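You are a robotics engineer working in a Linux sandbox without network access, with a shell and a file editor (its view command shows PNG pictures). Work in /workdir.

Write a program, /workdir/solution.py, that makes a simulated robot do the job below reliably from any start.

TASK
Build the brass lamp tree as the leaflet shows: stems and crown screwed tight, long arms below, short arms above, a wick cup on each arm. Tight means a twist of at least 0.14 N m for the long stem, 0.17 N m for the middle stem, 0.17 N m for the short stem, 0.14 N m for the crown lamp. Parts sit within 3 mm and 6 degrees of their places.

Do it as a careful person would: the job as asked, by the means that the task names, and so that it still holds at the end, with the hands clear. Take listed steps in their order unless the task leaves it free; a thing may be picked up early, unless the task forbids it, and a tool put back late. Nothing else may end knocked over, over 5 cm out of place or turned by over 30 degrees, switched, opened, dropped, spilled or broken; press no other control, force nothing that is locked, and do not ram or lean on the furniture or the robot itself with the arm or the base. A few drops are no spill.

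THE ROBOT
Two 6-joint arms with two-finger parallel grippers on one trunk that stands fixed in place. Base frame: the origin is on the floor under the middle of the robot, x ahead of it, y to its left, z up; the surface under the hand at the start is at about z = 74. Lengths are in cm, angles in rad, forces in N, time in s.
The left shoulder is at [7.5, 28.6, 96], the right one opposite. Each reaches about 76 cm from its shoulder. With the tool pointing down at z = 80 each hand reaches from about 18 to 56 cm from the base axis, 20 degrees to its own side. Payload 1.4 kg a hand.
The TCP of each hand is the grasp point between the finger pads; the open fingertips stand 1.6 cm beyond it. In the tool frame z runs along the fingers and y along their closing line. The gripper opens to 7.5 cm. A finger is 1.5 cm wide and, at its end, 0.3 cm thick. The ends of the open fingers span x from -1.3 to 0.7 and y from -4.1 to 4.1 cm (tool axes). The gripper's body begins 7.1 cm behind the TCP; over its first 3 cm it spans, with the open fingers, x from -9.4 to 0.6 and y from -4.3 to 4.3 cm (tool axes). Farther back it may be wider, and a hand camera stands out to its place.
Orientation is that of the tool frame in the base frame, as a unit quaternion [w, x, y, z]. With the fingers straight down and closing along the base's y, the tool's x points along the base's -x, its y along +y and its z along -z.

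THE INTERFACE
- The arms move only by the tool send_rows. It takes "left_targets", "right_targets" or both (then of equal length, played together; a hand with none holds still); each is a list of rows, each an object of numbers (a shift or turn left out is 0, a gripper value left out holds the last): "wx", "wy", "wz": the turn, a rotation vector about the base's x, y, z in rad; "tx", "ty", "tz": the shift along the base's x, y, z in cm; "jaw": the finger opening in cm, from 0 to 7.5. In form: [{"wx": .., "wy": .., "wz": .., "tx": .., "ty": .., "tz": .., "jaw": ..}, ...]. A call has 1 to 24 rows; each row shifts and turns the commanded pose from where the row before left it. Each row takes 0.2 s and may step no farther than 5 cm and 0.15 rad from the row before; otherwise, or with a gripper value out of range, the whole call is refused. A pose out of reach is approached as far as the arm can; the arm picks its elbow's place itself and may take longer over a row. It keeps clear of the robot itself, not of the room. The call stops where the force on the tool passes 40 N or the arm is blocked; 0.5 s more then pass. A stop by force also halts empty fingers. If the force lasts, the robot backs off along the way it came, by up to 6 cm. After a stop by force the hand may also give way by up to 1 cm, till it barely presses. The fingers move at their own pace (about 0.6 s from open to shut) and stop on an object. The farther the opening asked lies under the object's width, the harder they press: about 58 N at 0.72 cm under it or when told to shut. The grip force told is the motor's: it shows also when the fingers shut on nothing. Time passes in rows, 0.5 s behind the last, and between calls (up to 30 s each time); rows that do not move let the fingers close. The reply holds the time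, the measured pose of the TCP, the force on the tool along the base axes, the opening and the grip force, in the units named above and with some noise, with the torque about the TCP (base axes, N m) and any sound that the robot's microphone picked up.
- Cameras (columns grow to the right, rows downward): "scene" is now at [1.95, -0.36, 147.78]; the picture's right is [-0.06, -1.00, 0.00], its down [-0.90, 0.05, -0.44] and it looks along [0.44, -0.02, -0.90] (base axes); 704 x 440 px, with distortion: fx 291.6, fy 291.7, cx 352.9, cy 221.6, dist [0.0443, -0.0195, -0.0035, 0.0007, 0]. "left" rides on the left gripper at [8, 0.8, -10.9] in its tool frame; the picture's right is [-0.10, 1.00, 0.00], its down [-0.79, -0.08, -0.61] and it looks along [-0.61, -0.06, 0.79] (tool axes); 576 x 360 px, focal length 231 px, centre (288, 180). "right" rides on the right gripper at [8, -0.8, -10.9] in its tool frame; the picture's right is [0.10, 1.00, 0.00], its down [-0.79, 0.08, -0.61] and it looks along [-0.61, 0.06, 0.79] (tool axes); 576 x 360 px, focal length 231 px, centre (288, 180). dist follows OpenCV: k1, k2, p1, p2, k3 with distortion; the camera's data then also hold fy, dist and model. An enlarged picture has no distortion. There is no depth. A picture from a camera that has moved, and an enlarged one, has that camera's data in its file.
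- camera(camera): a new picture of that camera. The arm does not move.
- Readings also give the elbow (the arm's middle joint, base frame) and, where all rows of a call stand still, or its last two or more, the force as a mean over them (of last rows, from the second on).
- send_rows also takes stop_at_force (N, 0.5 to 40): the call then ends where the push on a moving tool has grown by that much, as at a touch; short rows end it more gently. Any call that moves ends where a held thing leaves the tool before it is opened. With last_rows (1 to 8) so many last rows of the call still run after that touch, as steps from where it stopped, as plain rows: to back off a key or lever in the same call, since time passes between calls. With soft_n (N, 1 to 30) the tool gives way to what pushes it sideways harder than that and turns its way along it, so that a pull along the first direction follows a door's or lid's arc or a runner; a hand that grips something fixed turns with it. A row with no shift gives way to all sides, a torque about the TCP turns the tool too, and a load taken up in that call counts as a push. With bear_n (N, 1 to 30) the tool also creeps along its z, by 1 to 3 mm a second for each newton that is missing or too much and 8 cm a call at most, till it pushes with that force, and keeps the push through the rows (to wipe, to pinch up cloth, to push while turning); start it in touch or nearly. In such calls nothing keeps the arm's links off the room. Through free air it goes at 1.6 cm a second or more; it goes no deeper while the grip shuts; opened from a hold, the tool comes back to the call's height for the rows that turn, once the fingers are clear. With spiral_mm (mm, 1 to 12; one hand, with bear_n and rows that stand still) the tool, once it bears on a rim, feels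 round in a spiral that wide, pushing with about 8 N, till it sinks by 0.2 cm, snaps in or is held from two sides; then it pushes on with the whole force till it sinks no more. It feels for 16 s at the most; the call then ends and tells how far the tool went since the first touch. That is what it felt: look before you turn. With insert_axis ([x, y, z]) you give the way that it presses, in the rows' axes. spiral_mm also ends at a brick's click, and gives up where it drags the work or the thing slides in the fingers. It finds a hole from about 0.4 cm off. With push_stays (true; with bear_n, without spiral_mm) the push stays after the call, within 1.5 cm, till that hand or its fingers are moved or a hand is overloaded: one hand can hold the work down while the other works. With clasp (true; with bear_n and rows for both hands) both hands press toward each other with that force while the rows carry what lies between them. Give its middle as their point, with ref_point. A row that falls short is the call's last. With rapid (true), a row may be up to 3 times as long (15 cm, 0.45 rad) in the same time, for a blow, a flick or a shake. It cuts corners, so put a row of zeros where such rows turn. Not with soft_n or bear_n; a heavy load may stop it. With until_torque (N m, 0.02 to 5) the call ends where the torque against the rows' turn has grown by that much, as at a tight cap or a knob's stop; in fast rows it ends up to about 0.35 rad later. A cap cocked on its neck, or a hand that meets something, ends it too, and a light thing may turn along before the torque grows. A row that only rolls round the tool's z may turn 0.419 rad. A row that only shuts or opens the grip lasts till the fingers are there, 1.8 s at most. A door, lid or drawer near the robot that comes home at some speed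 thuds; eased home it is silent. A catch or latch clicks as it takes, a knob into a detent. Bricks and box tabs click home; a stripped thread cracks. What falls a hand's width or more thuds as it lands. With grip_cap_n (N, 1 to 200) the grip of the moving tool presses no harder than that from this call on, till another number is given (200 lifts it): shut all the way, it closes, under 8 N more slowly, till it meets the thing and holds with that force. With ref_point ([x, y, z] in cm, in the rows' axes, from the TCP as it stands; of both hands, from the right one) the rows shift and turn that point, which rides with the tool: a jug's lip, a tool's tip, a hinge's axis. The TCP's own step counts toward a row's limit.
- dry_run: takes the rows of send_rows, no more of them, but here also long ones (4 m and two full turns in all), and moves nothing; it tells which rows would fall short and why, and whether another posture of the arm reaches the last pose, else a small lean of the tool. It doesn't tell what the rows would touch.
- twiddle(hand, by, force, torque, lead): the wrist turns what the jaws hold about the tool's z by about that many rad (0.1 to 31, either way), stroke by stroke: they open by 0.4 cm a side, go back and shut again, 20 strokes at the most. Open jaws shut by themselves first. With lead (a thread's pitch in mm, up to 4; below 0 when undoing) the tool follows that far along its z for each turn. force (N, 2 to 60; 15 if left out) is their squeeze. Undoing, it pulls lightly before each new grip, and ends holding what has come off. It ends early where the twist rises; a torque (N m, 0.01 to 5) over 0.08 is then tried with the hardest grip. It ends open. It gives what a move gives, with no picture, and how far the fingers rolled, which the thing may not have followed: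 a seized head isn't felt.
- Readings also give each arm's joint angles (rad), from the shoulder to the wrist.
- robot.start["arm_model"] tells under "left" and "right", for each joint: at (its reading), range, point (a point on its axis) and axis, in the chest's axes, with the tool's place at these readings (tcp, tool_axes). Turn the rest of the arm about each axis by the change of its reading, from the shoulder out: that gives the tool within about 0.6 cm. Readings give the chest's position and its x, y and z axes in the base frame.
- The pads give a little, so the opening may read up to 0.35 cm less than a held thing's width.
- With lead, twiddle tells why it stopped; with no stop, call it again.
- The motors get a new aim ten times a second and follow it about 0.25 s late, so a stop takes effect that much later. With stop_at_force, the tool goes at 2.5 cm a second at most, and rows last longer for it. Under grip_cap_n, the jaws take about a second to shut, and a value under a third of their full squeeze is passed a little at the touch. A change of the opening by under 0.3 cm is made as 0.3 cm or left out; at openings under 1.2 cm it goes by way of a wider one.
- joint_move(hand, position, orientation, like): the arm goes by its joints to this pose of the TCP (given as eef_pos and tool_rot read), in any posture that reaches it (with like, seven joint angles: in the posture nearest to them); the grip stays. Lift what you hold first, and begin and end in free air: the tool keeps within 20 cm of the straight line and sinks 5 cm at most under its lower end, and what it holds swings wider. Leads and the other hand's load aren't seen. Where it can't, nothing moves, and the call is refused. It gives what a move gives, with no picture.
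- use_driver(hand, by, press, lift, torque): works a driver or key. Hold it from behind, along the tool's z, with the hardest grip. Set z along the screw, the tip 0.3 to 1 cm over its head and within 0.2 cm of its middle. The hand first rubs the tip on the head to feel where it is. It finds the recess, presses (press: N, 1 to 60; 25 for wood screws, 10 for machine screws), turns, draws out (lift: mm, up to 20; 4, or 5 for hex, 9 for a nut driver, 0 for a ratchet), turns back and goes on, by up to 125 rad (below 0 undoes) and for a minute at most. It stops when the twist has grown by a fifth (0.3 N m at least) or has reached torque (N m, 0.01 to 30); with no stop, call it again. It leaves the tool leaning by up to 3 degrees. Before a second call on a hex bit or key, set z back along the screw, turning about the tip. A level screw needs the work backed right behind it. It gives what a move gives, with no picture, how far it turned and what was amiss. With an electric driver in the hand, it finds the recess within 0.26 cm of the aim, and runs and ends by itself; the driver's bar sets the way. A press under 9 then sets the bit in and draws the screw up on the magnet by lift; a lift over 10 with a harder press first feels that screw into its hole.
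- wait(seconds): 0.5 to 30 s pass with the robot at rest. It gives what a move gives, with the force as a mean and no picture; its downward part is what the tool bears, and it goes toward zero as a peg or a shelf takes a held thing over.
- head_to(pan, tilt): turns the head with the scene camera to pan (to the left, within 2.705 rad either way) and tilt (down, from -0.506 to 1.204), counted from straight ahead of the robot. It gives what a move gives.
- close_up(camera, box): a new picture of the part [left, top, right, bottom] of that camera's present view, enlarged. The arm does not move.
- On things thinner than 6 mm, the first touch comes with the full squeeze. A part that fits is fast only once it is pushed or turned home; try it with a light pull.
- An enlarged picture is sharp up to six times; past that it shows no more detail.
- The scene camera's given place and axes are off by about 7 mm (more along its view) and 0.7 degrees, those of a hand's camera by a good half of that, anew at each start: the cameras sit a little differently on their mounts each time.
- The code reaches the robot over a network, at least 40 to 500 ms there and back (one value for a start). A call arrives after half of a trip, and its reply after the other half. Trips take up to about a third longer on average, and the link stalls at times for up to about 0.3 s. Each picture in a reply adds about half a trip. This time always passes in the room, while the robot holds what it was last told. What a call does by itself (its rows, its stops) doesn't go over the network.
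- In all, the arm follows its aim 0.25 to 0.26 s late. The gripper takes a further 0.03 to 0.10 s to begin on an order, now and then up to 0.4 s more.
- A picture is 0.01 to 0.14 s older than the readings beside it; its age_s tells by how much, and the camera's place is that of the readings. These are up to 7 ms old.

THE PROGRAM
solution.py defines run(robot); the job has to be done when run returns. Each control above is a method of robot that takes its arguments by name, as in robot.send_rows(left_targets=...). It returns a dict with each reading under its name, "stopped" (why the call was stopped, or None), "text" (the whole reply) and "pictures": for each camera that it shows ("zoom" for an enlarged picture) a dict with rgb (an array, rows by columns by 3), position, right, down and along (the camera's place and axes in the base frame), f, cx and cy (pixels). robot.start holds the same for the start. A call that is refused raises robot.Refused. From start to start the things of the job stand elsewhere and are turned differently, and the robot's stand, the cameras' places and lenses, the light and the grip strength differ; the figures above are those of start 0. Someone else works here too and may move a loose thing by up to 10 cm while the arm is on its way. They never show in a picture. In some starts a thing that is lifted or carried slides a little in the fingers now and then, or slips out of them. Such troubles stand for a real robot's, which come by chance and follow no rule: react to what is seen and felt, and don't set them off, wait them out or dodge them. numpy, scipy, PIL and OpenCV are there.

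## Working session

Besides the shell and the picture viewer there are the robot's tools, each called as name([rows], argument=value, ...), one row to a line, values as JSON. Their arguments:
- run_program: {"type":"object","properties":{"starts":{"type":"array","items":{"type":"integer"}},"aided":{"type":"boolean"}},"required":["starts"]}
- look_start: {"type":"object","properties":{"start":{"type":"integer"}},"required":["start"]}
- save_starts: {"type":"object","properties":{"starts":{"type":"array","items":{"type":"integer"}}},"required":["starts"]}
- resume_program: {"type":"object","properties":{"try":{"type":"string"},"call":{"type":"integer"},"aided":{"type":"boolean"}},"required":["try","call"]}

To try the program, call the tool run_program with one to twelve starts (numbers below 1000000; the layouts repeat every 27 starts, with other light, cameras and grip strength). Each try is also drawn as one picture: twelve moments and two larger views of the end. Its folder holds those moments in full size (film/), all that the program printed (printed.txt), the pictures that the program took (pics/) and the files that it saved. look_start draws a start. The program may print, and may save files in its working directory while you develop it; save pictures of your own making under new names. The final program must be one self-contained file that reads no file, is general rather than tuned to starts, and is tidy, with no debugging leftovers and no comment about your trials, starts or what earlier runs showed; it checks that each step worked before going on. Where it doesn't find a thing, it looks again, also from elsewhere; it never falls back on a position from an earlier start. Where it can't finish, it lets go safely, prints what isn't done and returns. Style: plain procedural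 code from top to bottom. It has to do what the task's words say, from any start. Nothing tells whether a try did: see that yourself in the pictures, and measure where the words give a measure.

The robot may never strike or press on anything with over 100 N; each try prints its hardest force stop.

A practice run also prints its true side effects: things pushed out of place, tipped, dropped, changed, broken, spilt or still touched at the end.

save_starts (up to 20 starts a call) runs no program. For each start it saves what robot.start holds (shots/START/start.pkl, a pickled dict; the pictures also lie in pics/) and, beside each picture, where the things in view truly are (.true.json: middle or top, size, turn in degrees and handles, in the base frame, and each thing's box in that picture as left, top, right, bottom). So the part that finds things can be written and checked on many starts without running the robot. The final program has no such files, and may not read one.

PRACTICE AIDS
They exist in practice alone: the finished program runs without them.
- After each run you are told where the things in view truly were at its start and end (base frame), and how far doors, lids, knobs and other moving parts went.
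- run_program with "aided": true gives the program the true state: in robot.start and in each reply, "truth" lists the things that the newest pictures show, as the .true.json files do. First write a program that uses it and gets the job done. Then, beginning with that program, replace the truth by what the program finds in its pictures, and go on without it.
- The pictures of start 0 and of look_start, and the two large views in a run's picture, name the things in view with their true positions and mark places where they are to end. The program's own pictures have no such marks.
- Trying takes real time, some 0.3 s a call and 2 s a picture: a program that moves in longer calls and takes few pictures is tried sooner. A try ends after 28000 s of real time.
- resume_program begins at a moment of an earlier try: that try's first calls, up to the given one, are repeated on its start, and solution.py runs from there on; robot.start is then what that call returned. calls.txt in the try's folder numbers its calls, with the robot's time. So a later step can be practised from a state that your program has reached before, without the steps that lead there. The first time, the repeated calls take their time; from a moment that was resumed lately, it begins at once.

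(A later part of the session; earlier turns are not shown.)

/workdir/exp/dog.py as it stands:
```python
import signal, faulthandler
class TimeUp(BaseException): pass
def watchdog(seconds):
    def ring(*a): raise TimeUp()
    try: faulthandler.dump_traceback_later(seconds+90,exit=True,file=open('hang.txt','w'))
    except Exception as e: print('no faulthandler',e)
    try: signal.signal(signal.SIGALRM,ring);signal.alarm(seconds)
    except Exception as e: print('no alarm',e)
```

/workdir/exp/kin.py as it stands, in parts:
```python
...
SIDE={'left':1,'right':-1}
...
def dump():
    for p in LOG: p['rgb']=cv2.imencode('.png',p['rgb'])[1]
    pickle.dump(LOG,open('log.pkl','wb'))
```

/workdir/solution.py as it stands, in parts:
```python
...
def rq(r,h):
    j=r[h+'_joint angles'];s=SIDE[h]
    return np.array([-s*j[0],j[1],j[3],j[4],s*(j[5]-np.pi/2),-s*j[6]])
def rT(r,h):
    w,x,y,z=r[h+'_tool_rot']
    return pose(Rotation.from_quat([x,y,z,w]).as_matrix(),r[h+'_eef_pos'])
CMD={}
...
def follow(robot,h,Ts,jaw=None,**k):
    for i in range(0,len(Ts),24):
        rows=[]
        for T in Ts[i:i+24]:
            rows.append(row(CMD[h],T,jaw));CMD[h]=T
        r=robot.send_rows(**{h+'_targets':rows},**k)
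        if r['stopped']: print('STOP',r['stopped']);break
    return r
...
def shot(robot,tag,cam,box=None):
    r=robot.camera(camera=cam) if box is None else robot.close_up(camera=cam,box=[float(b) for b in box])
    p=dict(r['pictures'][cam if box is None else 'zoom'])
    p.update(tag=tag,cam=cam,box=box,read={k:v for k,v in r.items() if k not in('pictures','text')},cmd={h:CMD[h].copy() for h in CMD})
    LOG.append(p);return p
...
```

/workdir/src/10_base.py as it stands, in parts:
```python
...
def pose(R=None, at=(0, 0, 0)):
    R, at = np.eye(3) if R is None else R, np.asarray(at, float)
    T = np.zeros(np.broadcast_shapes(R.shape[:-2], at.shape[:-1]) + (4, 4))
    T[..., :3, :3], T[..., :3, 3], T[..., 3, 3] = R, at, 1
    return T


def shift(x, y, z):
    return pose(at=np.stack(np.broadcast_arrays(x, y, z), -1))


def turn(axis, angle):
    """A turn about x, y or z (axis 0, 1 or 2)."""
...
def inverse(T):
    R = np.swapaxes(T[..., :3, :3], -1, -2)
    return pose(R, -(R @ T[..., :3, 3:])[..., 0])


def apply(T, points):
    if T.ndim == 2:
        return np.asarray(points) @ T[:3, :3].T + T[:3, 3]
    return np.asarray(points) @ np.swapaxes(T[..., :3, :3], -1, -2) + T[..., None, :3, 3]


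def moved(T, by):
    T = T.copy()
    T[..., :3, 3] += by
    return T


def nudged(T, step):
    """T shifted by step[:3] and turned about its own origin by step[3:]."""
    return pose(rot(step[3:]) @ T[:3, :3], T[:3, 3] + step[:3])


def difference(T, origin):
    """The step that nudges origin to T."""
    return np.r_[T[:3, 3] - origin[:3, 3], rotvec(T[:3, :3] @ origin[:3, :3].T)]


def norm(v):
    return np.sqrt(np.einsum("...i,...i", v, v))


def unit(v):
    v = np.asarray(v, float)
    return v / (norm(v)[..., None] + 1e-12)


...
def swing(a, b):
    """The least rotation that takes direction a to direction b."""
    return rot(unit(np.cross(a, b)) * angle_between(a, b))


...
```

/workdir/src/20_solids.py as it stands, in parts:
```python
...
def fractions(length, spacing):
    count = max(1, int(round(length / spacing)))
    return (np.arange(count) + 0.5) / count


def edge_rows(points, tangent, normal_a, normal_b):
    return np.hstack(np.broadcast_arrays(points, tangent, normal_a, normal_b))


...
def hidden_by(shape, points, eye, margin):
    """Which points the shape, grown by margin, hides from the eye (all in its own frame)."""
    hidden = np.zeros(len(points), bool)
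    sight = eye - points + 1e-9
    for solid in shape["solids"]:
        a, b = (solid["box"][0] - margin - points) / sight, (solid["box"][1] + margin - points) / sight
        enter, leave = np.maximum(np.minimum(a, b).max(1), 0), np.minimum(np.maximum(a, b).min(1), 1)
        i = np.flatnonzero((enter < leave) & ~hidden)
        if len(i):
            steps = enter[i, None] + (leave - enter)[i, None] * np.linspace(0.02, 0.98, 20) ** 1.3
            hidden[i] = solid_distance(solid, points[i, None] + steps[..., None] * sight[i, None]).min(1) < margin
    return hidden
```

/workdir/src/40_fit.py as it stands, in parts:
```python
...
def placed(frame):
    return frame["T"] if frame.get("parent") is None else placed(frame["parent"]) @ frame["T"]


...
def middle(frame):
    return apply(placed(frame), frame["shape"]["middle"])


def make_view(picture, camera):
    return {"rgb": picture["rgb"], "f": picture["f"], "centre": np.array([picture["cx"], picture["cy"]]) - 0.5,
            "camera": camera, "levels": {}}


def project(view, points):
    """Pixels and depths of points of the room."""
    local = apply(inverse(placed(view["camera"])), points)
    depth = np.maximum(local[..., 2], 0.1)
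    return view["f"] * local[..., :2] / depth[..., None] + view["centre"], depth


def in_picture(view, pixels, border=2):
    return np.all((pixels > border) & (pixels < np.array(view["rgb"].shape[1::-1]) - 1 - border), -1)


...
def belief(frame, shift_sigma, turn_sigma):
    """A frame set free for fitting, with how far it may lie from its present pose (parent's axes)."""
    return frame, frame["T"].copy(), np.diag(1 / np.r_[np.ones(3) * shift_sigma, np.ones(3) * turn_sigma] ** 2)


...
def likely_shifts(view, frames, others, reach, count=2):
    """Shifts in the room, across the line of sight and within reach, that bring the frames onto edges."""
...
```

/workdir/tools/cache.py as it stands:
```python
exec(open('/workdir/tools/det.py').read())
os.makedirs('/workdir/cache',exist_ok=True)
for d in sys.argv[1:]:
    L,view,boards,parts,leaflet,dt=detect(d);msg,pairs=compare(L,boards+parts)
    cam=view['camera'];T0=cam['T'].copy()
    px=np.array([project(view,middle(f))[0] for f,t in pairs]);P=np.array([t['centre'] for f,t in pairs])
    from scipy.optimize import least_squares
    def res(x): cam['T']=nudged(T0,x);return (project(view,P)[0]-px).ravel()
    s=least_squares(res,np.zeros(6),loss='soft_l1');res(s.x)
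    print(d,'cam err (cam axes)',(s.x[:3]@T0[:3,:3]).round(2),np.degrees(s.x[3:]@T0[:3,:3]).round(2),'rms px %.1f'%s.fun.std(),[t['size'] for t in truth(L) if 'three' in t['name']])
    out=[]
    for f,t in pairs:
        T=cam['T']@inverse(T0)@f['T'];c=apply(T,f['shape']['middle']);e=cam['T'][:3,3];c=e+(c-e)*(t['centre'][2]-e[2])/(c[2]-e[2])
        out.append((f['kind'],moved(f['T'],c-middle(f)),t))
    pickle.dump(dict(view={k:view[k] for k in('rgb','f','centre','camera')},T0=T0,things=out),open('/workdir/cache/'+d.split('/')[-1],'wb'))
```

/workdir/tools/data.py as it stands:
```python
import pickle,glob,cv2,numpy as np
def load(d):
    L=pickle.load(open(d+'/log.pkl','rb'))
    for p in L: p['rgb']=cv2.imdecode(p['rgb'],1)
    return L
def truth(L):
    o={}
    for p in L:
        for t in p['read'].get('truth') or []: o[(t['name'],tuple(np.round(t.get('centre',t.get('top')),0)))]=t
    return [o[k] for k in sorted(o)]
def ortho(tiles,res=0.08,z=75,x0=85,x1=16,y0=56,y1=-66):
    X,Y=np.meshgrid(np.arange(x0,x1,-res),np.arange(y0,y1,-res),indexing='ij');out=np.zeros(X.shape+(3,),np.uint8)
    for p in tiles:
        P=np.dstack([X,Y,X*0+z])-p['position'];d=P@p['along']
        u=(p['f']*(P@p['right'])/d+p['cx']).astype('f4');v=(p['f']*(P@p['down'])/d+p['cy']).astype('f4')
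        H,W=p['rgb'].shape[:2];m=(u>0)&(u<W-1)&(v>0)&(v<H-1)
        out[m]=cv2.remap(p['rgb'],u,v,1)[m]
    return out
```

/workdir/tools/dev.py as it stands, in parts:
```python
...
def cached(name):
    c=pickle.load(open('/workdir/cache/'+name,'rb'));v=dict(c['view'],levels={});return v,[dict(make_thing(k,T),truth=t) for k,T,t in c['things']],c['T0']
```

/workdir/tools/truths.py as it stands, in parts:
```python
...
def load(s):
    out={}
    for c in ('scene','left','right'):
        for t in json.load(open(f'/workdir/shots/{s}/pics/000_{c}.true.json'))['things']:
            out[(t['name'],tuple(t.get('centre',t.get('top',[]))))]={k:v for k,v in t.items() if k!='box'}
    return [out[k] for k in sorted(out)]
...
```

View /workdir/pics/m.png

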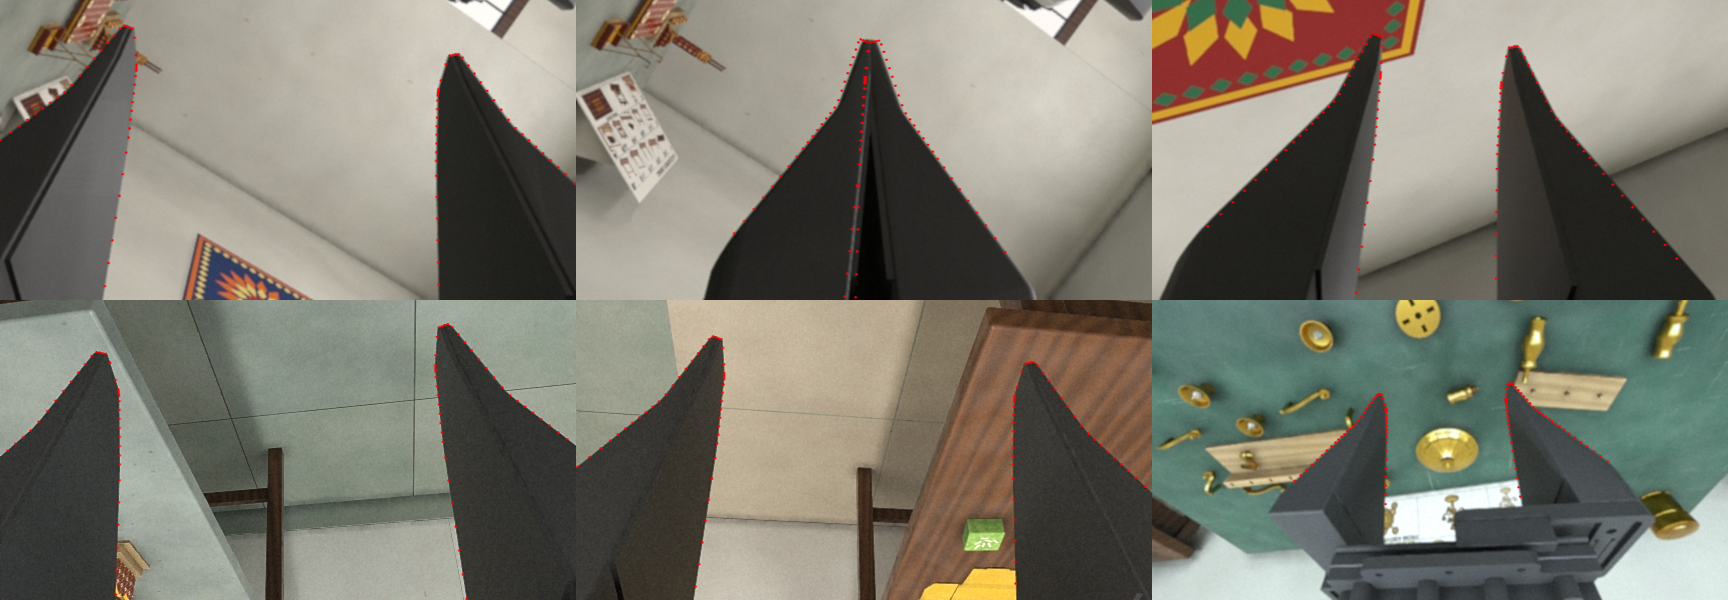

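```bash
cd /workdir && cat > src/35_arms.py <<'E'
# ---------------------------------------------------------------- the robot's arms
# Joints: base turn, shoulder, elbow, wrist pitch, wrist yaw, roll.

LOWEST = np.array([-2.5, -1.536, 0.30, -1.536, -1.536, -2.059])
HIGHEST = np.array([2.5, 2.06, 3.054, 1.536, 1.536, 2.059])
UPPER_ARM, FOREARM, FOREARM_BEND, WRIST = 26.4, 25.224, 0.2402, 7.4
WRIST_TO_TCP = np.array([4.4, 0, 16.63])
JOINT_AXES = np.array([(0, 0, 1), (0, 1, 0), (0, 1, 0), (0, 1, 0), (-1, 0, 0), (0, 0, 1)], float)
WIDE_OPEN = 7.5


def links(side, q):
    """The frames of the six joints and of the tool."""
    q = np.asarray(q, float)
    frames = [shift(6, 30 * SIDE[side], 96) @ turn(2, q[..., 0])]
    for step in (shift(2, 0, 0) @ turn(1, q[..., 1]), shift(0, 0, UPPER_ARM) @ turn(1, q[..., 2] - FOREARM_BEND),
                 shift(0, 0, FOREARM) @ turn(1, q[..., 3] + FOREARM_BEND), shift(0, 0, WRIST) @ turn(0, -q[..., 4]),
                 turn(2, q[..., 5]), shift(*WRIST_TO_TCP)):
        frames.append(frames[-1] @ step)
    return frames


def forward(side, q):
    return links(side, q)[-1]


def joints_for(side, T):
    """Joint angles for a tool pose; out of reach, the elbow's angle falls below its range."""
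    wrist = T[..., :3, 3] - T[..., :3, :3] @ WRIST_TO_TCP - [6, 30 * SIDE[side], 96]
    azimuth = np.arctan2(wrist[..., 1], wrist[..., 0])
    R = turn(2, -azimuth) @ T
    pitch = np.arctan2(R[..., 0, 2], R[..., 2, 2]) % (2 * np.pi)
    out, up = norm(wrist[..., :2]) - 2 - WRIST * np.sin(pitch), wrist[..., 2] - WRIST * np.cos(pitch)
    cosine = (out ** 2 + up ** 2 - UPPER_ARM ** 2 - FOREARM ** 2) / (2 * UPPER_ARM * FOREARM)
    bend = np.arccos(np.clip(cosine, -1, 1)) - np.maximum(cosine - 1, 0)
    shoulder = np.arctan2(out, up) - np.arctan2(FOREARM * np.sin(bend), UPPER_ARM + FOREARM * np.cos(bend))
    return np.stack([azimuth, shoulder, bend + FOREARM_BEND, pitch - shoulder - bend - FOREARM_BEND,
                     np.arcsin(np.clip(R[..., 1, 2], -1, 1)), np.arctan2(R[..., 1, 0], R[..., 1, 1])], -1)


def joint_room(q):
    """How far the nearest joint is from the end of its range."""
    return np.minimum(q - LOWEST, HIGHEST - q).min(-1)


def jacobian(side, q):
    frames = links(side, q)
    axes = [frame[..., :3, :3] @ axis for frame, axis in zip(frames, JOINT_AXES)]
    return np.stack([np.concatenate([np.cross(axis, (frames[-1] - frame)[..., :3, 3]), axis], -1)
                     for frame, axis in zip(frames, axes)], -1)


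def finger_balls():
    """Balls (x, y, z, radius) that fill a shut finger on the tool's +y side."""
    balls = []
    for z in (1.45, 1.1, 0.7, 0.25, -0.3, -0.95, -1.7, -2.6, -3.7, -5.0, -6.4):
        radius = np.interp(z, (-5, -2.9, -1.35, 1.5), (1.05, 0.62, 0.34, 0.15))
        back = np.interp(z, (-5, -4, -3, 0.12, 1.55), (-9.4, -6.3, -4.6, -1.85, -0.65))
        xs = np.linspace(back + radius, 0.68 - radius, int((0.68 - back) / (2 * radius + 0.08)) + 1)
        balls += [(x, radius, z, radius) for x in xs]
    return np.array(balls)


FINGER_BALLS = finger_balls()
PALM_BALLS = np.array([(x, y, -8.3, 1.4) for x in np.linspace(-8.2, -0.7, 5) for y in np.linspace(-3.1, 3.1, 4)]
                      + [(-4.4, 0, z, 3.1) for z in (-10.5, -13)] + [(-4.4, 0, -16.6, 3.8)]
                      + [(x, 0, -11.8, 1.1) for x in np.arange(-0.5, 7, 1.4)] + [(8.2, 0, -11.7, 2.5)])
LINK_BALLS = {1: np.array([(0, 0, z, 4.8) for z in np.arange(2, 28, 4.0)]),
              2: np.array([(-5.8 * (1 - z / FOREARM), 0, z, 4.3) for z in np.arange(1, 26, 3.0)]),
              3: np.array([(0, 0, 3.7, 3.9), (-3.8, 0, 3.5, 3.4), (-4, 0, WRIST, 3.5), (-7, 0, WRIST, 3.5)])}
FINGER_EDGE = np.array([(-4.5, 0.16, -2.99), (-1.79, 0, 0.12), (-0.66, 0.01, 1.46), (-0.49, 0.01, 1.57),
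                        (0.48, 0.01, 1.55), (0.59, 0.24, 1.48), (0.69, 0.67, -1.35), (0.76, 1.24, -2.93),
                        (0.78, 2.1, -5.04)])


def gripper_balls(jaw):
    finger = FINGER_BALLS + [0, jaw / 2, 0, 0]
    return np.vstack([finger, finger * [1, -1, 1, 1], PALM_BALLS])


def carry_balls(T, balls):
    centres = apply(T, balls[:, :3])
    return np.concatenate([centres, np.broadcast_to(balls[:, 3:], centres.shape[:-1] + (1,))], -1)


def arm_balls(side, q):
    frames = links(side, q)
    return np.concatenate([carry_balls(frames[k], balls) for k, balls in LINK_BALLS.items()], -2)


def ball_shape(balls):
    centre = balls[:, :3].mean(0)
    return {"solids": [], "balls": balls, "middle": centre, "radius": np.max(norm(balls[:, :3] - centre) + balls[:, 3])}


def finger_outlines():
    """The edges of the open fingers that stand out against the room in their own camera."""
    rows = []
    for mirror in ((1, 1, 1), (1, -1, 1)):
        line = (FINGER_EDGE + [0, WIDE_OPEN / 2, 0]) * mirror
        rows += [edge_rows(a + fractions(norm(b - a), 0.15)[:, None] * (b - a), unit(b - a), UP, -UP)
                 for a, b in zip(line, line[1:])]
    return {"solids": [], "edges": np.vstack(rows), "middle": np.zeros(3), "radius": 8}


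def camera_mount(side):
    along, right = unit([-0.609, -0.0595 * SIDE[side], 0.791]), unit([-0.0972 * SIDE[side], 0.9953, 0])
    down = unit(np.cross(along, right))
    return pose(np.c_[np.cross(down, along), down, along], (8.0, 0.78 * SIDE[side], -10.93))


E
python - <<'E'
s=open('/workdir/src/20_solids.py').read()
s=s.replace('''    sight = eye - points + 1e-9
''','''    sight = eye - points + 1e-9
    if "balls" in shape:
        balls = shape["balls"][norm(shape["balls"][:, :3] - eye) > shape["balls"][:, 3] + 4]
        along = unit(sight) @ (eye - balls[:, :3]).T
        grazed = norm(eye - balls[:, :3]) ** 2 - along ** 2 < (balls[:, 3] * 1.1 + margin + 0.05) ** 2
        return np.any(grazed & (along < norm(sight)[:, None] + 0.1), 1)
''')
open('/workdir/src/20_solids.py','w').write(s)
E
cat > tools/kinerr.py <<'E'
exec(open('/workdir/tools/dev.py').read())
out=[];ims=[]
def calib_mount(h,tool,ps):
    cam={'T':camera_mount(h),'parent':tool};wire={'T':np.eye(4),'parent':tool,'shape':finger_outlines()};vs=[make_view(p,cam) for p in ps]
    b=belief(cam,.4,.005);best=[]
    for s in likely_shifts(vs[-1],[wire],[],1.0,2):
        for dz in(-.6,0,.6):
            cam['T']=moved(b[1],-tool['T'][:3,:3].T@s)@shift(0,0,dz);sh=fit([(v,wire) for v in vs],[b],spreads=(.2,.15,.1,.05,.03))[0];best.append((sh.mean(),cam['T']))
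    q,cam['T']=max(best,key=lambda b:b[0]);return cam,q
for n in sorted(os.listdir('/workdir/cache')):
    if not n[0].isdigit(): continue
    v,things,_=cached(n);L=load('/workdir/runs/'+n)
    for f in things: fit([(v,f)],[belief(f,[.3,.3,.001],[.003,.003,.1])],things,(.1,.05,.03))
    for h in SIDE:
        tool={'T':np.eye(4),'shape':ball_shape(gripper_balls(7.5))}
        cam,q=calib_mount(h,tool,[p for p in L if p['cam']==h and p['tag'] in('fingers','park')])
        for p in L:
            if p['cam']==h and p['tag']=='hand':
                T0=tool['T']=forward(h,p['q']);hv=make_view(p,cam)
                seen=[f for f in things if in_picture(hv,project(hv,middle(f))[0]) and project(hv,middle(f))[1]>5 and norm(middle(f)-placed(cam)[:3,3])<50]
                if len(seen)<4: continue
                best=[];C0=placed(cam);depth=np.median([project(hv,middle(f))[1] for f in seen])
                for roll in(-.07,0,.07):
                    C=C0@turn(2,roll);tool['T']=C@inverse(cam['T'])
                    for s in likely_shifts(hv,seen,[tool],.16*depth,1):
                        tool['T']=pose(swing(C[:3,2]*depth+s*.7,C[:3,2])@C[:3,:3],C[:3,3])@inverse(cam['T'])
                        sh,cn,cov=fit([(hv,f) for f in seen],[belief(tool,1,.05)],[tool],(1.0,.7,.5,.3,.2,.1,.05));best.append((sh@cn/max(cn.sum(),1),tool['T'],cov))
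                    if best[-1][0]>.7: break
                sc,T,cov=max(best,key=lambda b:b[0]);tool['T']=T
                dq=joints_for(h,T)-p['q'];out.append((n,h,p['q'],T,sc,cov))
                print(n[4:],h[0],'%.2f %.2f'%(q,sc),p['q'].round(2),(dq*1000).round(0),difference(T,T0)[:3].round(1),'%.2f'%np.sqrt(np.trace(cov[:3,:3]))) if sc>.62 else None
pickle.dump(out,open('/workdir/cache/kinerr','wb'));print(len(out),sum(o[4]>.62 for o in out))
E
(timeout 300 python tools/cache.py runs/007_start{10,1,2,3,4,6} runs/006_start0 & timeout 300 python tools/cache.py runs/007_start{7,8,9,11,12,13} runs/006_start5; wait) >/dev/null; timeout 480 python tools/kinerr.py > /tmp/o1; head -45 /tmp/o1; tail -1 /tmp/o1
```

```text
start0 l 0.93 0.72 [-0.05  0.51  1.54  1.12 -0.09  1.09] [  3.   1. -18.  19.   6.  -8.] [0.  0.2 0.4] 0.18
start0 l 0.93 0.77 [-0.17  0.27  2.02  0.36 -0.09  0.05] [ -0. -11.   3.   8.   8. -10.] [-0.2  0.1  0.2] 0.08
start0 l 0.93 0.78 [-0.25  0.01  2.16  0.68 -0.09 -0.77] [ -4. -20.  21. -15.  11. -17.] [-0.2  0.   0. ] 0.14
start0 l 0.93 0.71 [-0.4   0.25  1.83  1.05  0.13  0.63] [ -4. -13.  16. -11.   6. -20.] [-0.2 -0.   0. ] 0.24
start0 r 0.89 0.72 [ 0.23  0.21  1.87  1.09 -0.06  1.5 ] [ -6.  31. -36.  42.   3. -50.] [-0.2 -0.2  0. ] 0.05
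start0 r 0.89 0.73 [ 0.41  0.36  1.8   0.86 -0.31 -0.34] [-10.  30. -34.  43.   0. -53.] [ 0.1 -0.6 -0. ] 0.03
start0 r 0.89 0.77 [0.06 1.   0.8  1.29 0.21 0.51] [   5.   59. -107.   84.   -0.  -46.] [-0.2  0.  -0.1] 0.02
start0 r 0.89 0.80 [-0.24  0.75  1.22  1.43  0.18  1.49] [-23.  -7.  14.   5.  48. -84.] [-0.5 -0.1  0.5] 0.11
start0 r 0.89 0.72 [0.13 0.35 1.86 0.88 0.18 0.66] [ -5.  32. -34.  42.   2. -47.] [-0.2 -0.3 -0.2] 0.03
start5 l 0.93 0.74 [-0.15  0.48  1.72  1.07  0.09  0.25] [  8.   6.  12. -33. -39.  56.] [ 0.3 -0.2 -0.7] 0.09
start5 r 0.93 0.77 [ 0.28  0.29  1.99  0.33 -0.35  1.12] [ -1. -39.  51. -52.  10.  11.] [-0.3  0.1  0.4] 0.02
start5 r 0.93 0.76 [ 0.07  1.02  0.71  1.39 -0.32 -0.19] [ -5. -69. 123. -91.  19.  12.] [-0.1  0.1 -0.1] 0.04
start5 r 0.93 0.79 [ 0.08  0.16  2.13  0.35 -0.08 -0.93] [-15. -31.  31. -26.  21.  10.] [-0.3 -0.2  0.3] 0.04
start5 r 0.93 0.76 [ 0.24  0.16  2.13  0.45  0.03 -0.75] [ -7. -33.  33. -29.  10.  12.] [-0.2 -0.1  0.3] 0.03
start5 r 0.93 0.78 [0.07 0.16 2.08 0.53 0.14 0.39] [ -4. -36.  39. -36.  12.  13.] [-0.2  0.1  0.3] 0.02
start1 l 0.93 0.76 [ 0.01  0.72  1.09  1.28 -0.12  1.7 ] [  6.  29. -48.  42. -13.  16.] [ 0.1  0.  -0.1] 0.07
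start1 l 0.93 0.82 [-0.12  0.28  1.94  0.56  0.31  1.28] [-41. -14.  60. -53.  60. -11.] [-0.7 -0.7 -0.4] 0.16
start1 l 0.93 0.79 [-0.32  0.69  1.19  1.26  0.08  0.17] [  8.  13. -21.  22.  -8.  14.] [0.  0.2 0. ] 0.03
start1 l 0.93 0.76 [ 0.09  0.68  1.34  1.02 -0.26  1.49] [  3.  25. -44.  45.  -5.  14.] [0.  0.1 0. ] 0.06
start1 l 0.93 0.81 [ 0.03  0.23  1.92  0.69 -0.15  0.15] [  6.  10. -15.  26. -14.  14.] [-0.2  0.   0. ] 0.05
start1 r 0.91 0.74 [-0.05  0.53  1.6   0.57  0.2   0.54] [  3. -26.  37. -34.  -9.  14.] [-0.1  0.1  0.2] 0.04
start1 r 0.91 0.71 [ 0.13  0.72  1.28  1.29  0.14 -0.09] [ -3. -32.  48. -48.   0.  12.] [ 0.  -0.1 -0.1] 0.02
start1 r 0.91 0.66 [-0.16  0.28  2.03  0.44  0.43 -0.52] [ -5. -23.  32. -30.   8.   7.] [-0.2 -0.   0.1] 0.01
start1 r 0.91 0.69 [ 0.14  0.53  1.61  0.55  0.14 -0.86] [ -7. -19.  27. -25.   9.   4.] [-0.1 -0.2  0.2] 0.03
start1 r 0.91 0.66 [ 0.34  0.34  1.77  1.08  0.26 -0.71] [  0. -22.  30. -38.  -8.  15.] [ 0.1 -0.1 -0.1] 0.04
start10 l 0.94 0.74 [ 0.01  0.64  1.33  1.19 -0.27 -0.15] [ 10.  -6.   3.   0. -12.   2.] [0.  0.2 0.2] 0.06
start10 l 0.94 0.73 [-0.17  0.33  1.74  1.05 -0.07  1.5 ] [  7. -18.  21. -13.  -9.  -6.] [-0.2  0.1  0. ] 0.06
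start10 l 0.94 0.79 [-0.25  0.8   1.07  1.16  0.14  1.28] [ 5. -7.  2.  4. -3. -3.] [-0.1  0.2  0.2] 0.05
start10 r 0.91 0.70 [ 0.4   0.44  1.56  0.82 -0.24 -0.19] [-15.  32. -39.  54.  10.   4.] [-0.2 -0.6 -0.4] 0.04
start10 r 0.91 0.72 [0.04 0.66 1.28 1.27 0.16 1.78] [ -1.  34. -52.  50.   2.  13.] [ 0.1 -0.  -0.1] 0.04
start10 r 0.91 0.76 [ 0.26  0.25  1.89  1.07 -0.21  1.15] [-16.  35. -34.  37.   5.   7.] [ 0.1 -0.4 -0.1] 0.02
start10 r 0.91 0.75 [-0.14  0.31  1.78  0.52  0.34 -0.2 ] [  4.  38. -47.  60.   4.  21.] [-0.2  0.3 -0.5] 0.04
start10 r 0.91 0.74 [ 0.11  0.57  1.54  0.86  0.29 -1.54] [-10.  42. -62.  73.  -1.  13.] [-0.2 -0.5 -0.3] 0.02
start11 l 0.92 0.80 [-0.17  0.28  1.84  1.04  0.26  0.01] [ 38.  53. -59.  68. -52.  19.] [-0.2  0.4 -0.1] 0.05
start11 l 0.92 0.72 [-0.17  0.51  1.57  1.03  0.06  0.9 ] [ 33.  62. -88.  97. -45.  11.] [-0.1  0.6 -0.2] 0.03
start11 l 0.92 0.76 [-0.11  0.52  1.54  0.57  0.36  0.13] [  21.   80. -122.  132.  -56.    7.] [ 0.1  0.1 -1. ] 0.10
start11 l 0.92 0.80 [-0.3   0.04  2.28  0.41  0.28  0.62] [ 44.  65. -45.  53. -55.  20.] [-0.1  0.6 -1.2] 0.04
start11 r 0.93 0.73 [-0.01  0.34  1.72  0.9   0.03 -1.35] [-20.   8. -13.  19.  30.  38.] [-0.3 -0.2 -0.1] 0.03
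start11 r 0.93 0.76 [-0.05  0.12  2.09  0.46  0.03  0.67] [-14.   7.  -6.  13.  31.  39.] [-0.   0.1  0. ] 0.04
start11 r 0.93 0.75 [ 0.28  0.36  1.8   1.02  0.24 -0.31] [-23.  -1.   3.   4.  20.  38.] [-0.1 -0.2  0.1] 0.02
start11 r 0.93 0.76 [ 0.53  0.04  2.39  0.52 -0.46 -1.26] [-26.   1.   4.   3.  25.  31.] [-0.3 -0.5 -0.4] 0.03
start11 r 0.93 0.77 [ 0.14  0.65  1.45  0.83 -0.38 -1.58] [-13.  15. -19.  21.  28.  42.] [-0.2 -0.2 -0.5] 0.04
start12 l 0.93 0.76 [-0.12  0.75  1.12  1.4   0.22  0.47] [ 22.  19. -29.  27. -46. -28.] [-0.2  0.  -0.2] 0.03
start12 l 0.93 0.78 [-0.06  0.13  2.09  0.72 -0.11 -0.27] [ 24.  18.  -9.  18. -44. -18.] [-0.2 -0.1 -0.1] 0.03
start12 l 0.93 0.78 [ 0.45 -0.04  2.5   0.29 -0.46 -1.35] [ 12.  25. -12.   8. -46. -37.] [ 0.3 -0.2  0.2] 0.08
125 125
```

```bash
cd /workdir && cat > /tmp/a.py <<'E'
exec(open('/workdir/tools/dev.py').read())
O=[o for o in pickle.load(open('cache/kinerr','rb')) if np.sqrt(np.trace(o[5][3:,3:]))<.003]
G={}
for o in O: G.setdefault(o[:2],[]).append(o)
print(len(O))
for k,g in list(G.items())[:14]:
    if len(g)<4: continue
    for n,h,q,T,sc,cov in g:
        T0=forward(h,q);d=difference(T,T0);print(n[4:],h[0],q.round(2),T0[:3,3].round(0),'dp',(d[:3]*10).round(1),'dw',(d[3:]*1000).round(0))
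def blk(R): return np.kron(np.eye(2),R)
models={'none':lambda h,q:np.zeros((6,1)),'base':lambda h,q:np.eye(6),'az':lambda h,q:blk(links(h,q)[0][:3,:3]),'pitch':lambda h,q:blk(links(h,q)[3][:3,:3]),'preroll':lambda h,q:blk(links(h,q)[4][:3,:3]),'tool':lambda h,q:blk(forward(h,q)[:3,:3]),'joint':jacobian,
 'base+joint':lambda h,q:np.c_[np.eye(6),jacobian(h,q)*.01]}
for m,F in models.items():
    R=[]
    for k,g in G.items():
        if len(g)<3: continue
        w=np.r_[[1/.1]*3,[1/.004]*3];A=[F(o[1],o[2])*w[:,None] for o in g];b=[difference(o[3],forward(o[1],o[2]))*w for o in g]
        for i in range(len(g)):
            AA=np.vstack(A[:i]+A[i+1:]);x=np.linalg.solve(AA.T@AA+np.eye(AA.shape[1]),AA.T@np.concatenate(b[:i]+b[i+1:]));R.append((b[i]-A[i]@x)/w)
    print(m,np.sqrt(np.mean(np.square(R),0))*[10,10,10,1e3,1e3,1e3])
E
timeout 100 python /tmp/a.py
```

```text
104
start0 r [ 0.23  0.21  1.87  1.09 -0.06  1.5 ] [ 35. -20.  91.] dp [-2.1 -2.   0.2] dw [-4. 40. 43.]
start0 r [ 0.41  0.36  1.8   0.86 -0.31 -0.34] [ 39. -23.  89.] dp [ 1.2 -5.6 -0.4] dw [-26.  48.  40.]
start0 r [0.06 1.   0.8  1.29 0.21 0.51] [ 52. -22.  87.] dp [-2.1  0.2 -0.7] dw [-4. 27. 50.]
start0 r [0.13 0.35 1.86 0.88 0.18 0.66] [ 37. -20.  88.] dp [-1.9 -3.1 -1.6] dw [-4. 32. 42.]
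start5 r [ 0.28  0.29  1.99  0.33 -0.35  1.12] [ 48. -20.  88.] dp [-2.6  0.9  4.2] dw [ 25. -38.  -5.]
start5 r [ 0.07  1.02  0.71  1.39 -0.32 -0.19] [ 52. -33.  89.] dp [-1.2  1.4 -1. ] dw [ 22. -39. -15.]
start5 r [ 0.08  0.16  2.13  0.35 -0.08 -0.93] [ 44. -32.  88.] dp [-2.7 -2.1  2.6] dw [ 25. -25. -13.]
start5 r [ 0.24  0.16  2.13  0.45  0.03 -0.75] [ 41. -24.  87.] dp [-2.1 -1.   2.6] dw [ 21. -24. -14.]
start5 r [0.07 0.16 2.08 0.53 0.14 0.39] [ 40. -24.  88.] dp [-1.9  1.1  3.1] dw [ 18. -30. -10.]
start1 r [-0.05  0.53  1.6   0.57  0.2   0.54] [ 52. -27.  88.] dp [-1.4  0.7  2.1] dw [ -3. -20. -13.]
start1 r [ 0.13  0.72  1.28  1.29  0.14 -0.09] [ 42. -23.  88.] dp [ 0.5 -0.6 -0.7] dw [  3. -31. -15.]
start1 r [-0.16  0.28  2.03  0.44  0.43 -0.52] [ 43. -31.  86.] dp [-2.2 -0.1  1.2] dw [  7. -19.  -8.]
start1 r [ 0.14  0.53  1.61  0.55  0.14 -0.86] [ 53. -24.  88.] dp [-1.  -1.9  1.9] dw [ 12. -15.  -6.]
start1 r [ 0.34  0.34  1.77  1.08  0.26 -0.71] [ 34. -18.  89.] dp [ 0.8 -0.5 -1.4] dw [  0. -27. -14.]
start10 r [ 0.4   0.44  1.56  0.82 -0.24 -0.19] [ 46. -18.  92.] dp [-1.9 -5.5 -3.9] dw [ -8.  47. -15.]
start10 r [0.04 0.66 1.28 1.27 0.16 1.78] [ 48. -21.  90.] dp [ 0.7 -0.2 -0.9] dw [ -1.  35. -14.]
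start10 r [ 0.26  0.25  1.89  1.07 -0.21  1.15] [ 34. -22.  89.] dp [ 0.8 -3.6 -1.3] dw [ -5.  37. -23.]
start10 r [-0.14  0.31  1.78  0.52  0.34 -0.2 ] [ 49. -31.  92.] dp [-1.6  3.3 -4.6] dw [ 21.  56. -12.]
start10 r [ 0.11  0.57  1.54  0.86  0.29 -1.54] [ 50. -24.  87.] dp [-2.1 -4.6 -3.3] dw [ -5.  56. -22.]
start11 r [-0.01  0.34  1.72  0.9   0.03 -1.35] [ 45. -34.  91.] dp [-3.3 -2.2 -1.2] dw [ 36.  16. -52.]
start11 r [-0.05  0.12  2.09  0.46  0.03  0.67] [ 42. -28.  89.] dp [-0.2  1.4  0.2] dw [ 46.  13. -35.]
start11 r [ 0.28  0.36  1.8   1.02  0.24 -0.31] [ 34. -19.  88.] dp [-0.9 -2.3  0.8] dw [ 14.  19. -61.]
start11 r [ 0.53  0.04  2.39  0.52 -0.46 -1.26] [ 34. -26.  87.] dp [-3.3 -5.4 -4.3] dw [ 28.  10. -48.]
start11 r [ 0.14  0.65  1.45  0.83 -0.38 -1.58] [ 54. -33.  89.] dp [-2.2 -2.4 -5.4] dw [ 35.   7. -46.]
start13 r [-0.24  0.28  1.9   0.81  0.19  0.36] [ 38. -33.  88.] dp [-0.4 -0.7  0.4] dw [  5. -14.  10.]
start13 r [ 0.11  0.47  1.59  0.68 -0.25  0.86] [ 51. -26.  90.] dp [-1.3  0.6 -0.5] dw [ 2. -1. 15.]
start13 r [ 0.14  0.03  2.3   0.59 -0.34  0.78] [ 33. -29.  86.] dp [-0.5  0.2 -0. ] dw [ 5. -3. 10.]
start13 r [-0.16  0.3   2.01  0.37  0.14  1.38] [ 48. -30.  88.] dp [-0.9  1.2  0.8] dw [-4. -5. 12.]
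start13 r [ 0.17  0.68  1.33  0.76  0.17 -0.43] [ 54. -21.  88.] dp [-0.6 -2.8 -1.1] dw [ 5. -4.  8.]
start2 l [ 0.17 -0.14  2.36  0.41 -0.21  0.19] [35. 32. 89.] dp [-2.5 -0.3 -2.9] dw [18.  9. -6.]
start2 l [ 0.17  0.71  1.2   1.01 -0.39 -0.54] [52. 29. 91.] dp [-1.5 -3.2 -1.9] dw [ 19.   7. -19.]
start2 l [-0.42  0.32  1.87  0.91  0.3   0.22] [36. 23. 88.] dp [-0.2  2.5  0.1] dw [ 21.   7. -16.]
start2 l [-0.27  0.05  2.13  0.49  0.26 -0.13] [39. 25. 90.] dp [-1.8  0.2 -2.1] dw [ 27.   8. -19.]
start2 l [ 0.01  0.29  1.85  0.44 -0.29 -0.02] [48. 25. 91.] dp [-1.9 -0.9 -2.4] dw [ 22.   9. -10.]
start2 r [0.05 0.06 2.16 0.44 0.   1.52] [ 43. -24.  91.] dp [-2.2  0.4 -2.8] dw [-25.   4.  22.]
start2 r [ 0.03  0.34  2.02  0.26 -0.28  1.59] [ 51. -29.  87.] dp [-2.9  3.  -2.8] dw [-24.  14.  28.]
start2 r [ 0.05  0.74  1.27  1.19 -0.09 -0.36] [ 45. -31.  87.] dp [ 1.3 -1.3  0.3] dw [-16.   6.  25.]
start2 r [ 0.07  0.31  1.86  0.64 -0.08  0.33] [ 43. -27.  88.] dp [-2.1 -1.5 -1.2] dw [-24.  15.  22.]
start2 r [0.1  0.83 1.05 1.08 0.25 0.12] [ 52. -21.  89.] dp [-1.  -2.6 -1.9] dw [-23.   4.  23.]
none [ 1.905  2.762  3.063 24.947 32.925 37.971]
base [ 1.88   2.828  2.679 10.507  8.811  7.987]
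az [ 1.885  2.695  2.679  9.278 10.444  7.987]
pitch [ 2.095  2.677  2.542  5.461 10.745  4.75 ]
preroll [2.089 2.633 2.55  5.477 5.824 8.103]
tool [ 1.697  2.638  2.559 17.892 25.919  8.164]
joint [1.684 2.621 2.237 4.503 6.175 4.424]
base+joint [1.441 2.033 1.866 6.833 7.166 5.722]
```

```bash
cd /workdir && python - <<'E'
s=open('/tmp/a.py').read()
i=s.index('for k,g in list(G');j=s.index('def blk')
s=s[:i]+s[j:]
i=s.index('models={');j=s.index('for m,F')
s=s[:i]+'''P=np.eye(6)[:,:3]
models={'j+basep':lambda h,q:np.c_[jacobian(h,q)*.02,P],'j+toolp':lambda h,q:np.c_[jacobian(h,q)*.02,blk(forward(h,q)[:3,:3])@P],
'j+both':lambda h,q:np.c_[jacobian(h,q)*.02,P,blk(forward(h,q)[:3,:3])@np.diag([.1,.1,.1,.003,.003,.003])]}
'''+s[j:]
open('/tmp/a.py','w').write(s)
E
timeout 100 python /tmp/a.py
```

```text
104
j+basep [1.039 1.796 1.279 4.781 5.981 4.471]
j+toolp [2.628 3.351 2.376 4.608 6.329 4.397]
j+both [1.025 1.733 1.339 4.449 5.746 4.358]
```

```bash
cd /workdir && cat > src/60_motion.py <<'E'
# ---------------------------------------------------------------- moving the arms
# Friction leaves each joint short of its aim. "lag" holds by how much, for either way of turning; it is
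# added to the aims and learnt anew from every move.

FRICTION_LAG = np.array([0.007, 0.030, 0.019, 0.018, 0.013, 0.013])


def read_joints(reply, side):
    """Joint angles, made finer with the tool pose that is read beside them."""
    j, s = reply[side + "_joint angles"], SIDE[side]
    q = np.array([-s * j[0], j[1], j[3], j[4], s * (j[5] - np.pi / 2), -s * j[6]])
    T = pose(Rotation.from_quat(np.roll(reply[side + "_tool_rot"], -1)).as_matrix(), reply[side + "_eef_pos"])
    weights = np.repeat([0.06, 0.6], 3)
    J = jacobian(side, q) * weights[:, None]
    return q + np.linalg.solve(J.T @ J + np.eye(6), J.T @ (weights * difference(T, forward(side, q))))


def make_hand(robot, side):
    """A hand is the frame of its tool, with all that is known of its arm."""
    hand = {"robot": robot, "side": side, "parent": None, "held": None, "lag": np.array([-FRICTION_LAG, FRICTION_LAG]),
            "way": np.zeros(6), "aim": forward(side, read_joints(robot.start, side))}
    hand["camera"] = {"T": camera_mount(side), "parent": hand}
    take_readings(hand, robot.start)
    return hand


def take_readings(hand, reply):
    side = hand["side"]
    hand.update(q=read_joints(reply, side), jaw=reply[side + "_gripper_width"], reply=reply)
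    hand["T"] = forward(side, hand["q"])
    arm = carry_balls(inverse(forward(side, hand["q"])), arm_balls(side, hand["q"]))
    hand["shape"] = ball_shape(np.vstack([gripper_balls(hand["jaw"]), arm]))


def send(hand, aims, jaw=None, **options):
    """Sends the tool's aim through these poses. Tells why it was stopped, if it was."""
    for first in range(0, len(aims), 24):
        rows = []
        for aim in aims[first:first + 24]:
            rows.append(dict(zip(("tx", "ty", "tz", "wx", "wy", "wz"), difference(aim, hand["aim"]).tolist())))
            hand["aim"] = aim
        if jaw is not None:
            rows[0]["jaw"] = float(jaw)
        take_readings(hand, hand["robot"].send_rows(**{hand["side"] + "_targets": rows}, **options))
        if hand["reply"]["stopped"]:
            hand["aim"] = forward(hand["side"], hand["q"])
            return hand["reply"]["stopped"]
    return None


def even_steps(side, corners, pace):
    """Tool poses along straight lines between sets of joint angles, each a row's length apart at the most."""
    poses = []
    for a, b in zip(corners, corners[1:]):
        T = forward(side, np.linspace(a, b, 13))
        steps = np.array([difference(to, start) for start, to in zip(T, T[1:])])
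        count = int(12 * max(norm(steps[:, :3]).max() / 4.6, norm(steps[:, 3:]).max() / 0.14) / pace) + 1
        poses += list(forward(side, np.linspace(a, b, count + 1)[1:]))
    return poses


def follow(hand, path, jaw=None, pace=1.0, **options):
    """Moves the joints through a path, making up for their friction."""
    side, joints = hand["side"], np.arange(6)
    corners, here = [joints_for(side, hand["aim"])], hand["q"]
    for q in path:
        turning = abs(q - here) > 0.004
        hand["way"] = np.where(turning, np.sign(q - here), hand["way"])
        lag = hand["lag"][(hand["way"] > 0).astype(int), joints]
        if abs(q - here).max() < 0.4:
            corners.append(np.where(turning, here + lag, corners[-1]))
        corners.append(np.where(turning, q + lag, corners[-1]))
        swept, here = abs(q - here) > 0.015, np.where(turning, q, here)
    corners = np.clip(corners, LOWEST - [0, 0, 0.05, 0, 0, 0], HIGHEST)
    stopped = send(hand, even_steps(side, corners, pace), jaw, **options)
    if not stopped:
        surprise = np.where(swept, corners[-1] - hand["q"] - lag, 0)
        hand["lag"][(hand["way"] > 0).astype(int), joints] += surprise
    return stopped


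E
cat > exp/log.py <<'E'
import pickle,time
np.set_printoptions(precision=3,suppress=True,linewidth=200)
LOG=[]
def shot(robot,tag,cam,box=None):
    r=robot.camera(camera=cam) if box is None else robot.close_up(camera=cam,box=[float(b) for b in box])
    p=dict(r['pictures'][cam if box is None else 'zoom'])
    p.update(tag=tag,cam=cam,box=box,read={k:v for k,v in r.items() if k not in('pictures','text')})
    LOG.append(p);return p
def dump():
    for p in LOG: p['rgb']=cv2.imencode('.png',p['rgb'])[1]
    pickle.dump(LOG,open('log.pkl','wb'))
E
cat > exp/e5.py <<'E'
def run(robot):
    watchdog(900)
    H={h:make_hand(robot,h) for h in SIDE}
    PARK={h:np.array([SIDE[h]*1.5,0.0,1.55,1.3,0,0]) for h in SIDE}
    for h in SIDE: follow(H[h],[PARK[h]])
    robot.head_to(pan=0,tilt=1.0)
    p=shot(robot,'wide','scene')
    pts=np.array([[x,y,74] for x in (18,85) for y in (-64,54)])-p['position']
    u=p['f']*(pts@p['right'])/(pts@p['along'])+p['cx'];v=p['f']*(pts@p['down'])/(pts@p['along'])+p['cy']
    w,hh=144,90
    for y in np.linspace(v.min(),v.max()-hh,3):
        for x in np.linspace(u.min(),u.max()-w,4): shot(robot,'tile','scene',[x,y,x+w,y+hh])
    for h in SIDE:
        shot(robot,'park',h);shot(robot,'fingers',h,[178,110,398,248])
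    for pan in (1.7,1.4):
        robot.head_to(pan=pan,tilt=0.6);shot(robot,'truth','scene')
    rng=np.random.default_rng(int(abs(robot.start['left_eef_pos'][0])*100))
    for h in SIDE:
        hand=H[h];n=4000;U=lambda a,b:rng.uniform(a,b,n)
        T=shift(U(30,58),SIDE[h]*U(-8,42),U(84,100))@turn(0,U(-.7,.7))@turn(1,-U(-.2,1.0))@turn(2,U(-2.5,2.5))@turn(1,np.pi)
        q=joints_for(h,T);B=np.concatenate([carry_balls(T,PALM_BALLS),arm_balls(h,q)],1);C=T@camera_mount(h)
        hit=C[:,:3,3]+C[:,:3,2]*((74-C[:,2,3])/np.minimum(C[:,2,2],-.01))[:,None]
        ok=(joint_room(q)>.1)&((B[...,2]-B[...,3]).min(1)>83)&((B[...,0]+B[...,3]).max(1)<63)&(hit[:,0]>32)&(hit[:,0]<68)&(abs(hit[:,1])<36)&(C[:,2,2]<-.45)
        for q1 in q[ok][:16]:
            d=np.sign(np.linalg.solve(jacobian(h,q1),[0,0,-1,0,0,0]));d[[0,4,5]]=rng.choice([-1,1],3)
            if rng.random()<.4: d=rng.choice([-1.,1],6)
            mid=(hand['q']+q1)/2;mid[1]-=.12
            E=[];lags=[]
            for k in range(3):
                s=follow(hand,[mid]*(k==0)+[q1-d*.025,q1]);E.append(hand['q']-q1);lags.append(joints_for(h,hand['aim'])-hand['q'])
                if s: print(s)
            shot(robot,'hand',h).update(q=hand['q'],way=d,E=np.array(E),lags=np.array(lags),force=hand['reply'][h+'_contact_force'])
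        follow(hand,[np.r_[hand['q'][0],PARK[h][1:]],PARK[h]])
    robot.head_to(pan=0,tilt=-0.5)
    dump()
E
cat > build.sh <<'E'
cd /workdir; cat src/[0-9]*.py > solution.py; [ -n "$1" ] && cat exp/dog.py exp/log.py "$@" >> solution.py; python -m py_compile solution.py
E
bash build.sh exp/e5.py
cat > tools/mock.py <<'E'
import pickle,numpy as np,sys,os
os.chdir('/tmp');exec(open('/workdir/solution.py').read())
class R:
    def __init__(s):
        s.start=pickle.load(open('/workdir/shots/0/start.pkl','rb'));s.T={h:forward(h,read_joints(s.start,h)) for h in SIDE};s.n=0;s.t=0
    def rep(s):
        r=dict(s.start,stopped=None)
        for h in SIDE:
            q=joints_for(h,s.T[h]);k=SIDE[h];r[h+'_joint angles']=[-k*q[0],q[1],0,q[2],q[3],k*q[4]+np.pi/2,-k*q[5]];r[h+'_eef_pos']=s.T[h][:3,3];r[h+'_tool_rot']=np.roll(Rotation.from_matrix(s.T[h][:3,:3]).as_quat(),1)
        r['pictures']=dict(r['pictures'],zoom=r['pictures']['scene']);return r
    def send_rows(s,**k):
        s.n+=1;s.t+=.8
        for h in SIDE:
            for w in k.get(h+'_targets',[]):
                d=np.array([w[a] for a in('tx','ty','tz','wx','wy','wz')]);assert norm(d[:3])<5 and norm(d[3:])<.15,d;s.T[h]=nudged(s.T[h],d);s.t+=.2;assert s.T[h][2,3]>81
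        return s.rep()
    def __getattr__(s,n): return lambda **k:s.rep()
r=R();run(r);print(r.n,r.t)
E
timeout 100 python tools/mock.py
```

```text
106 255.79999999999652
```

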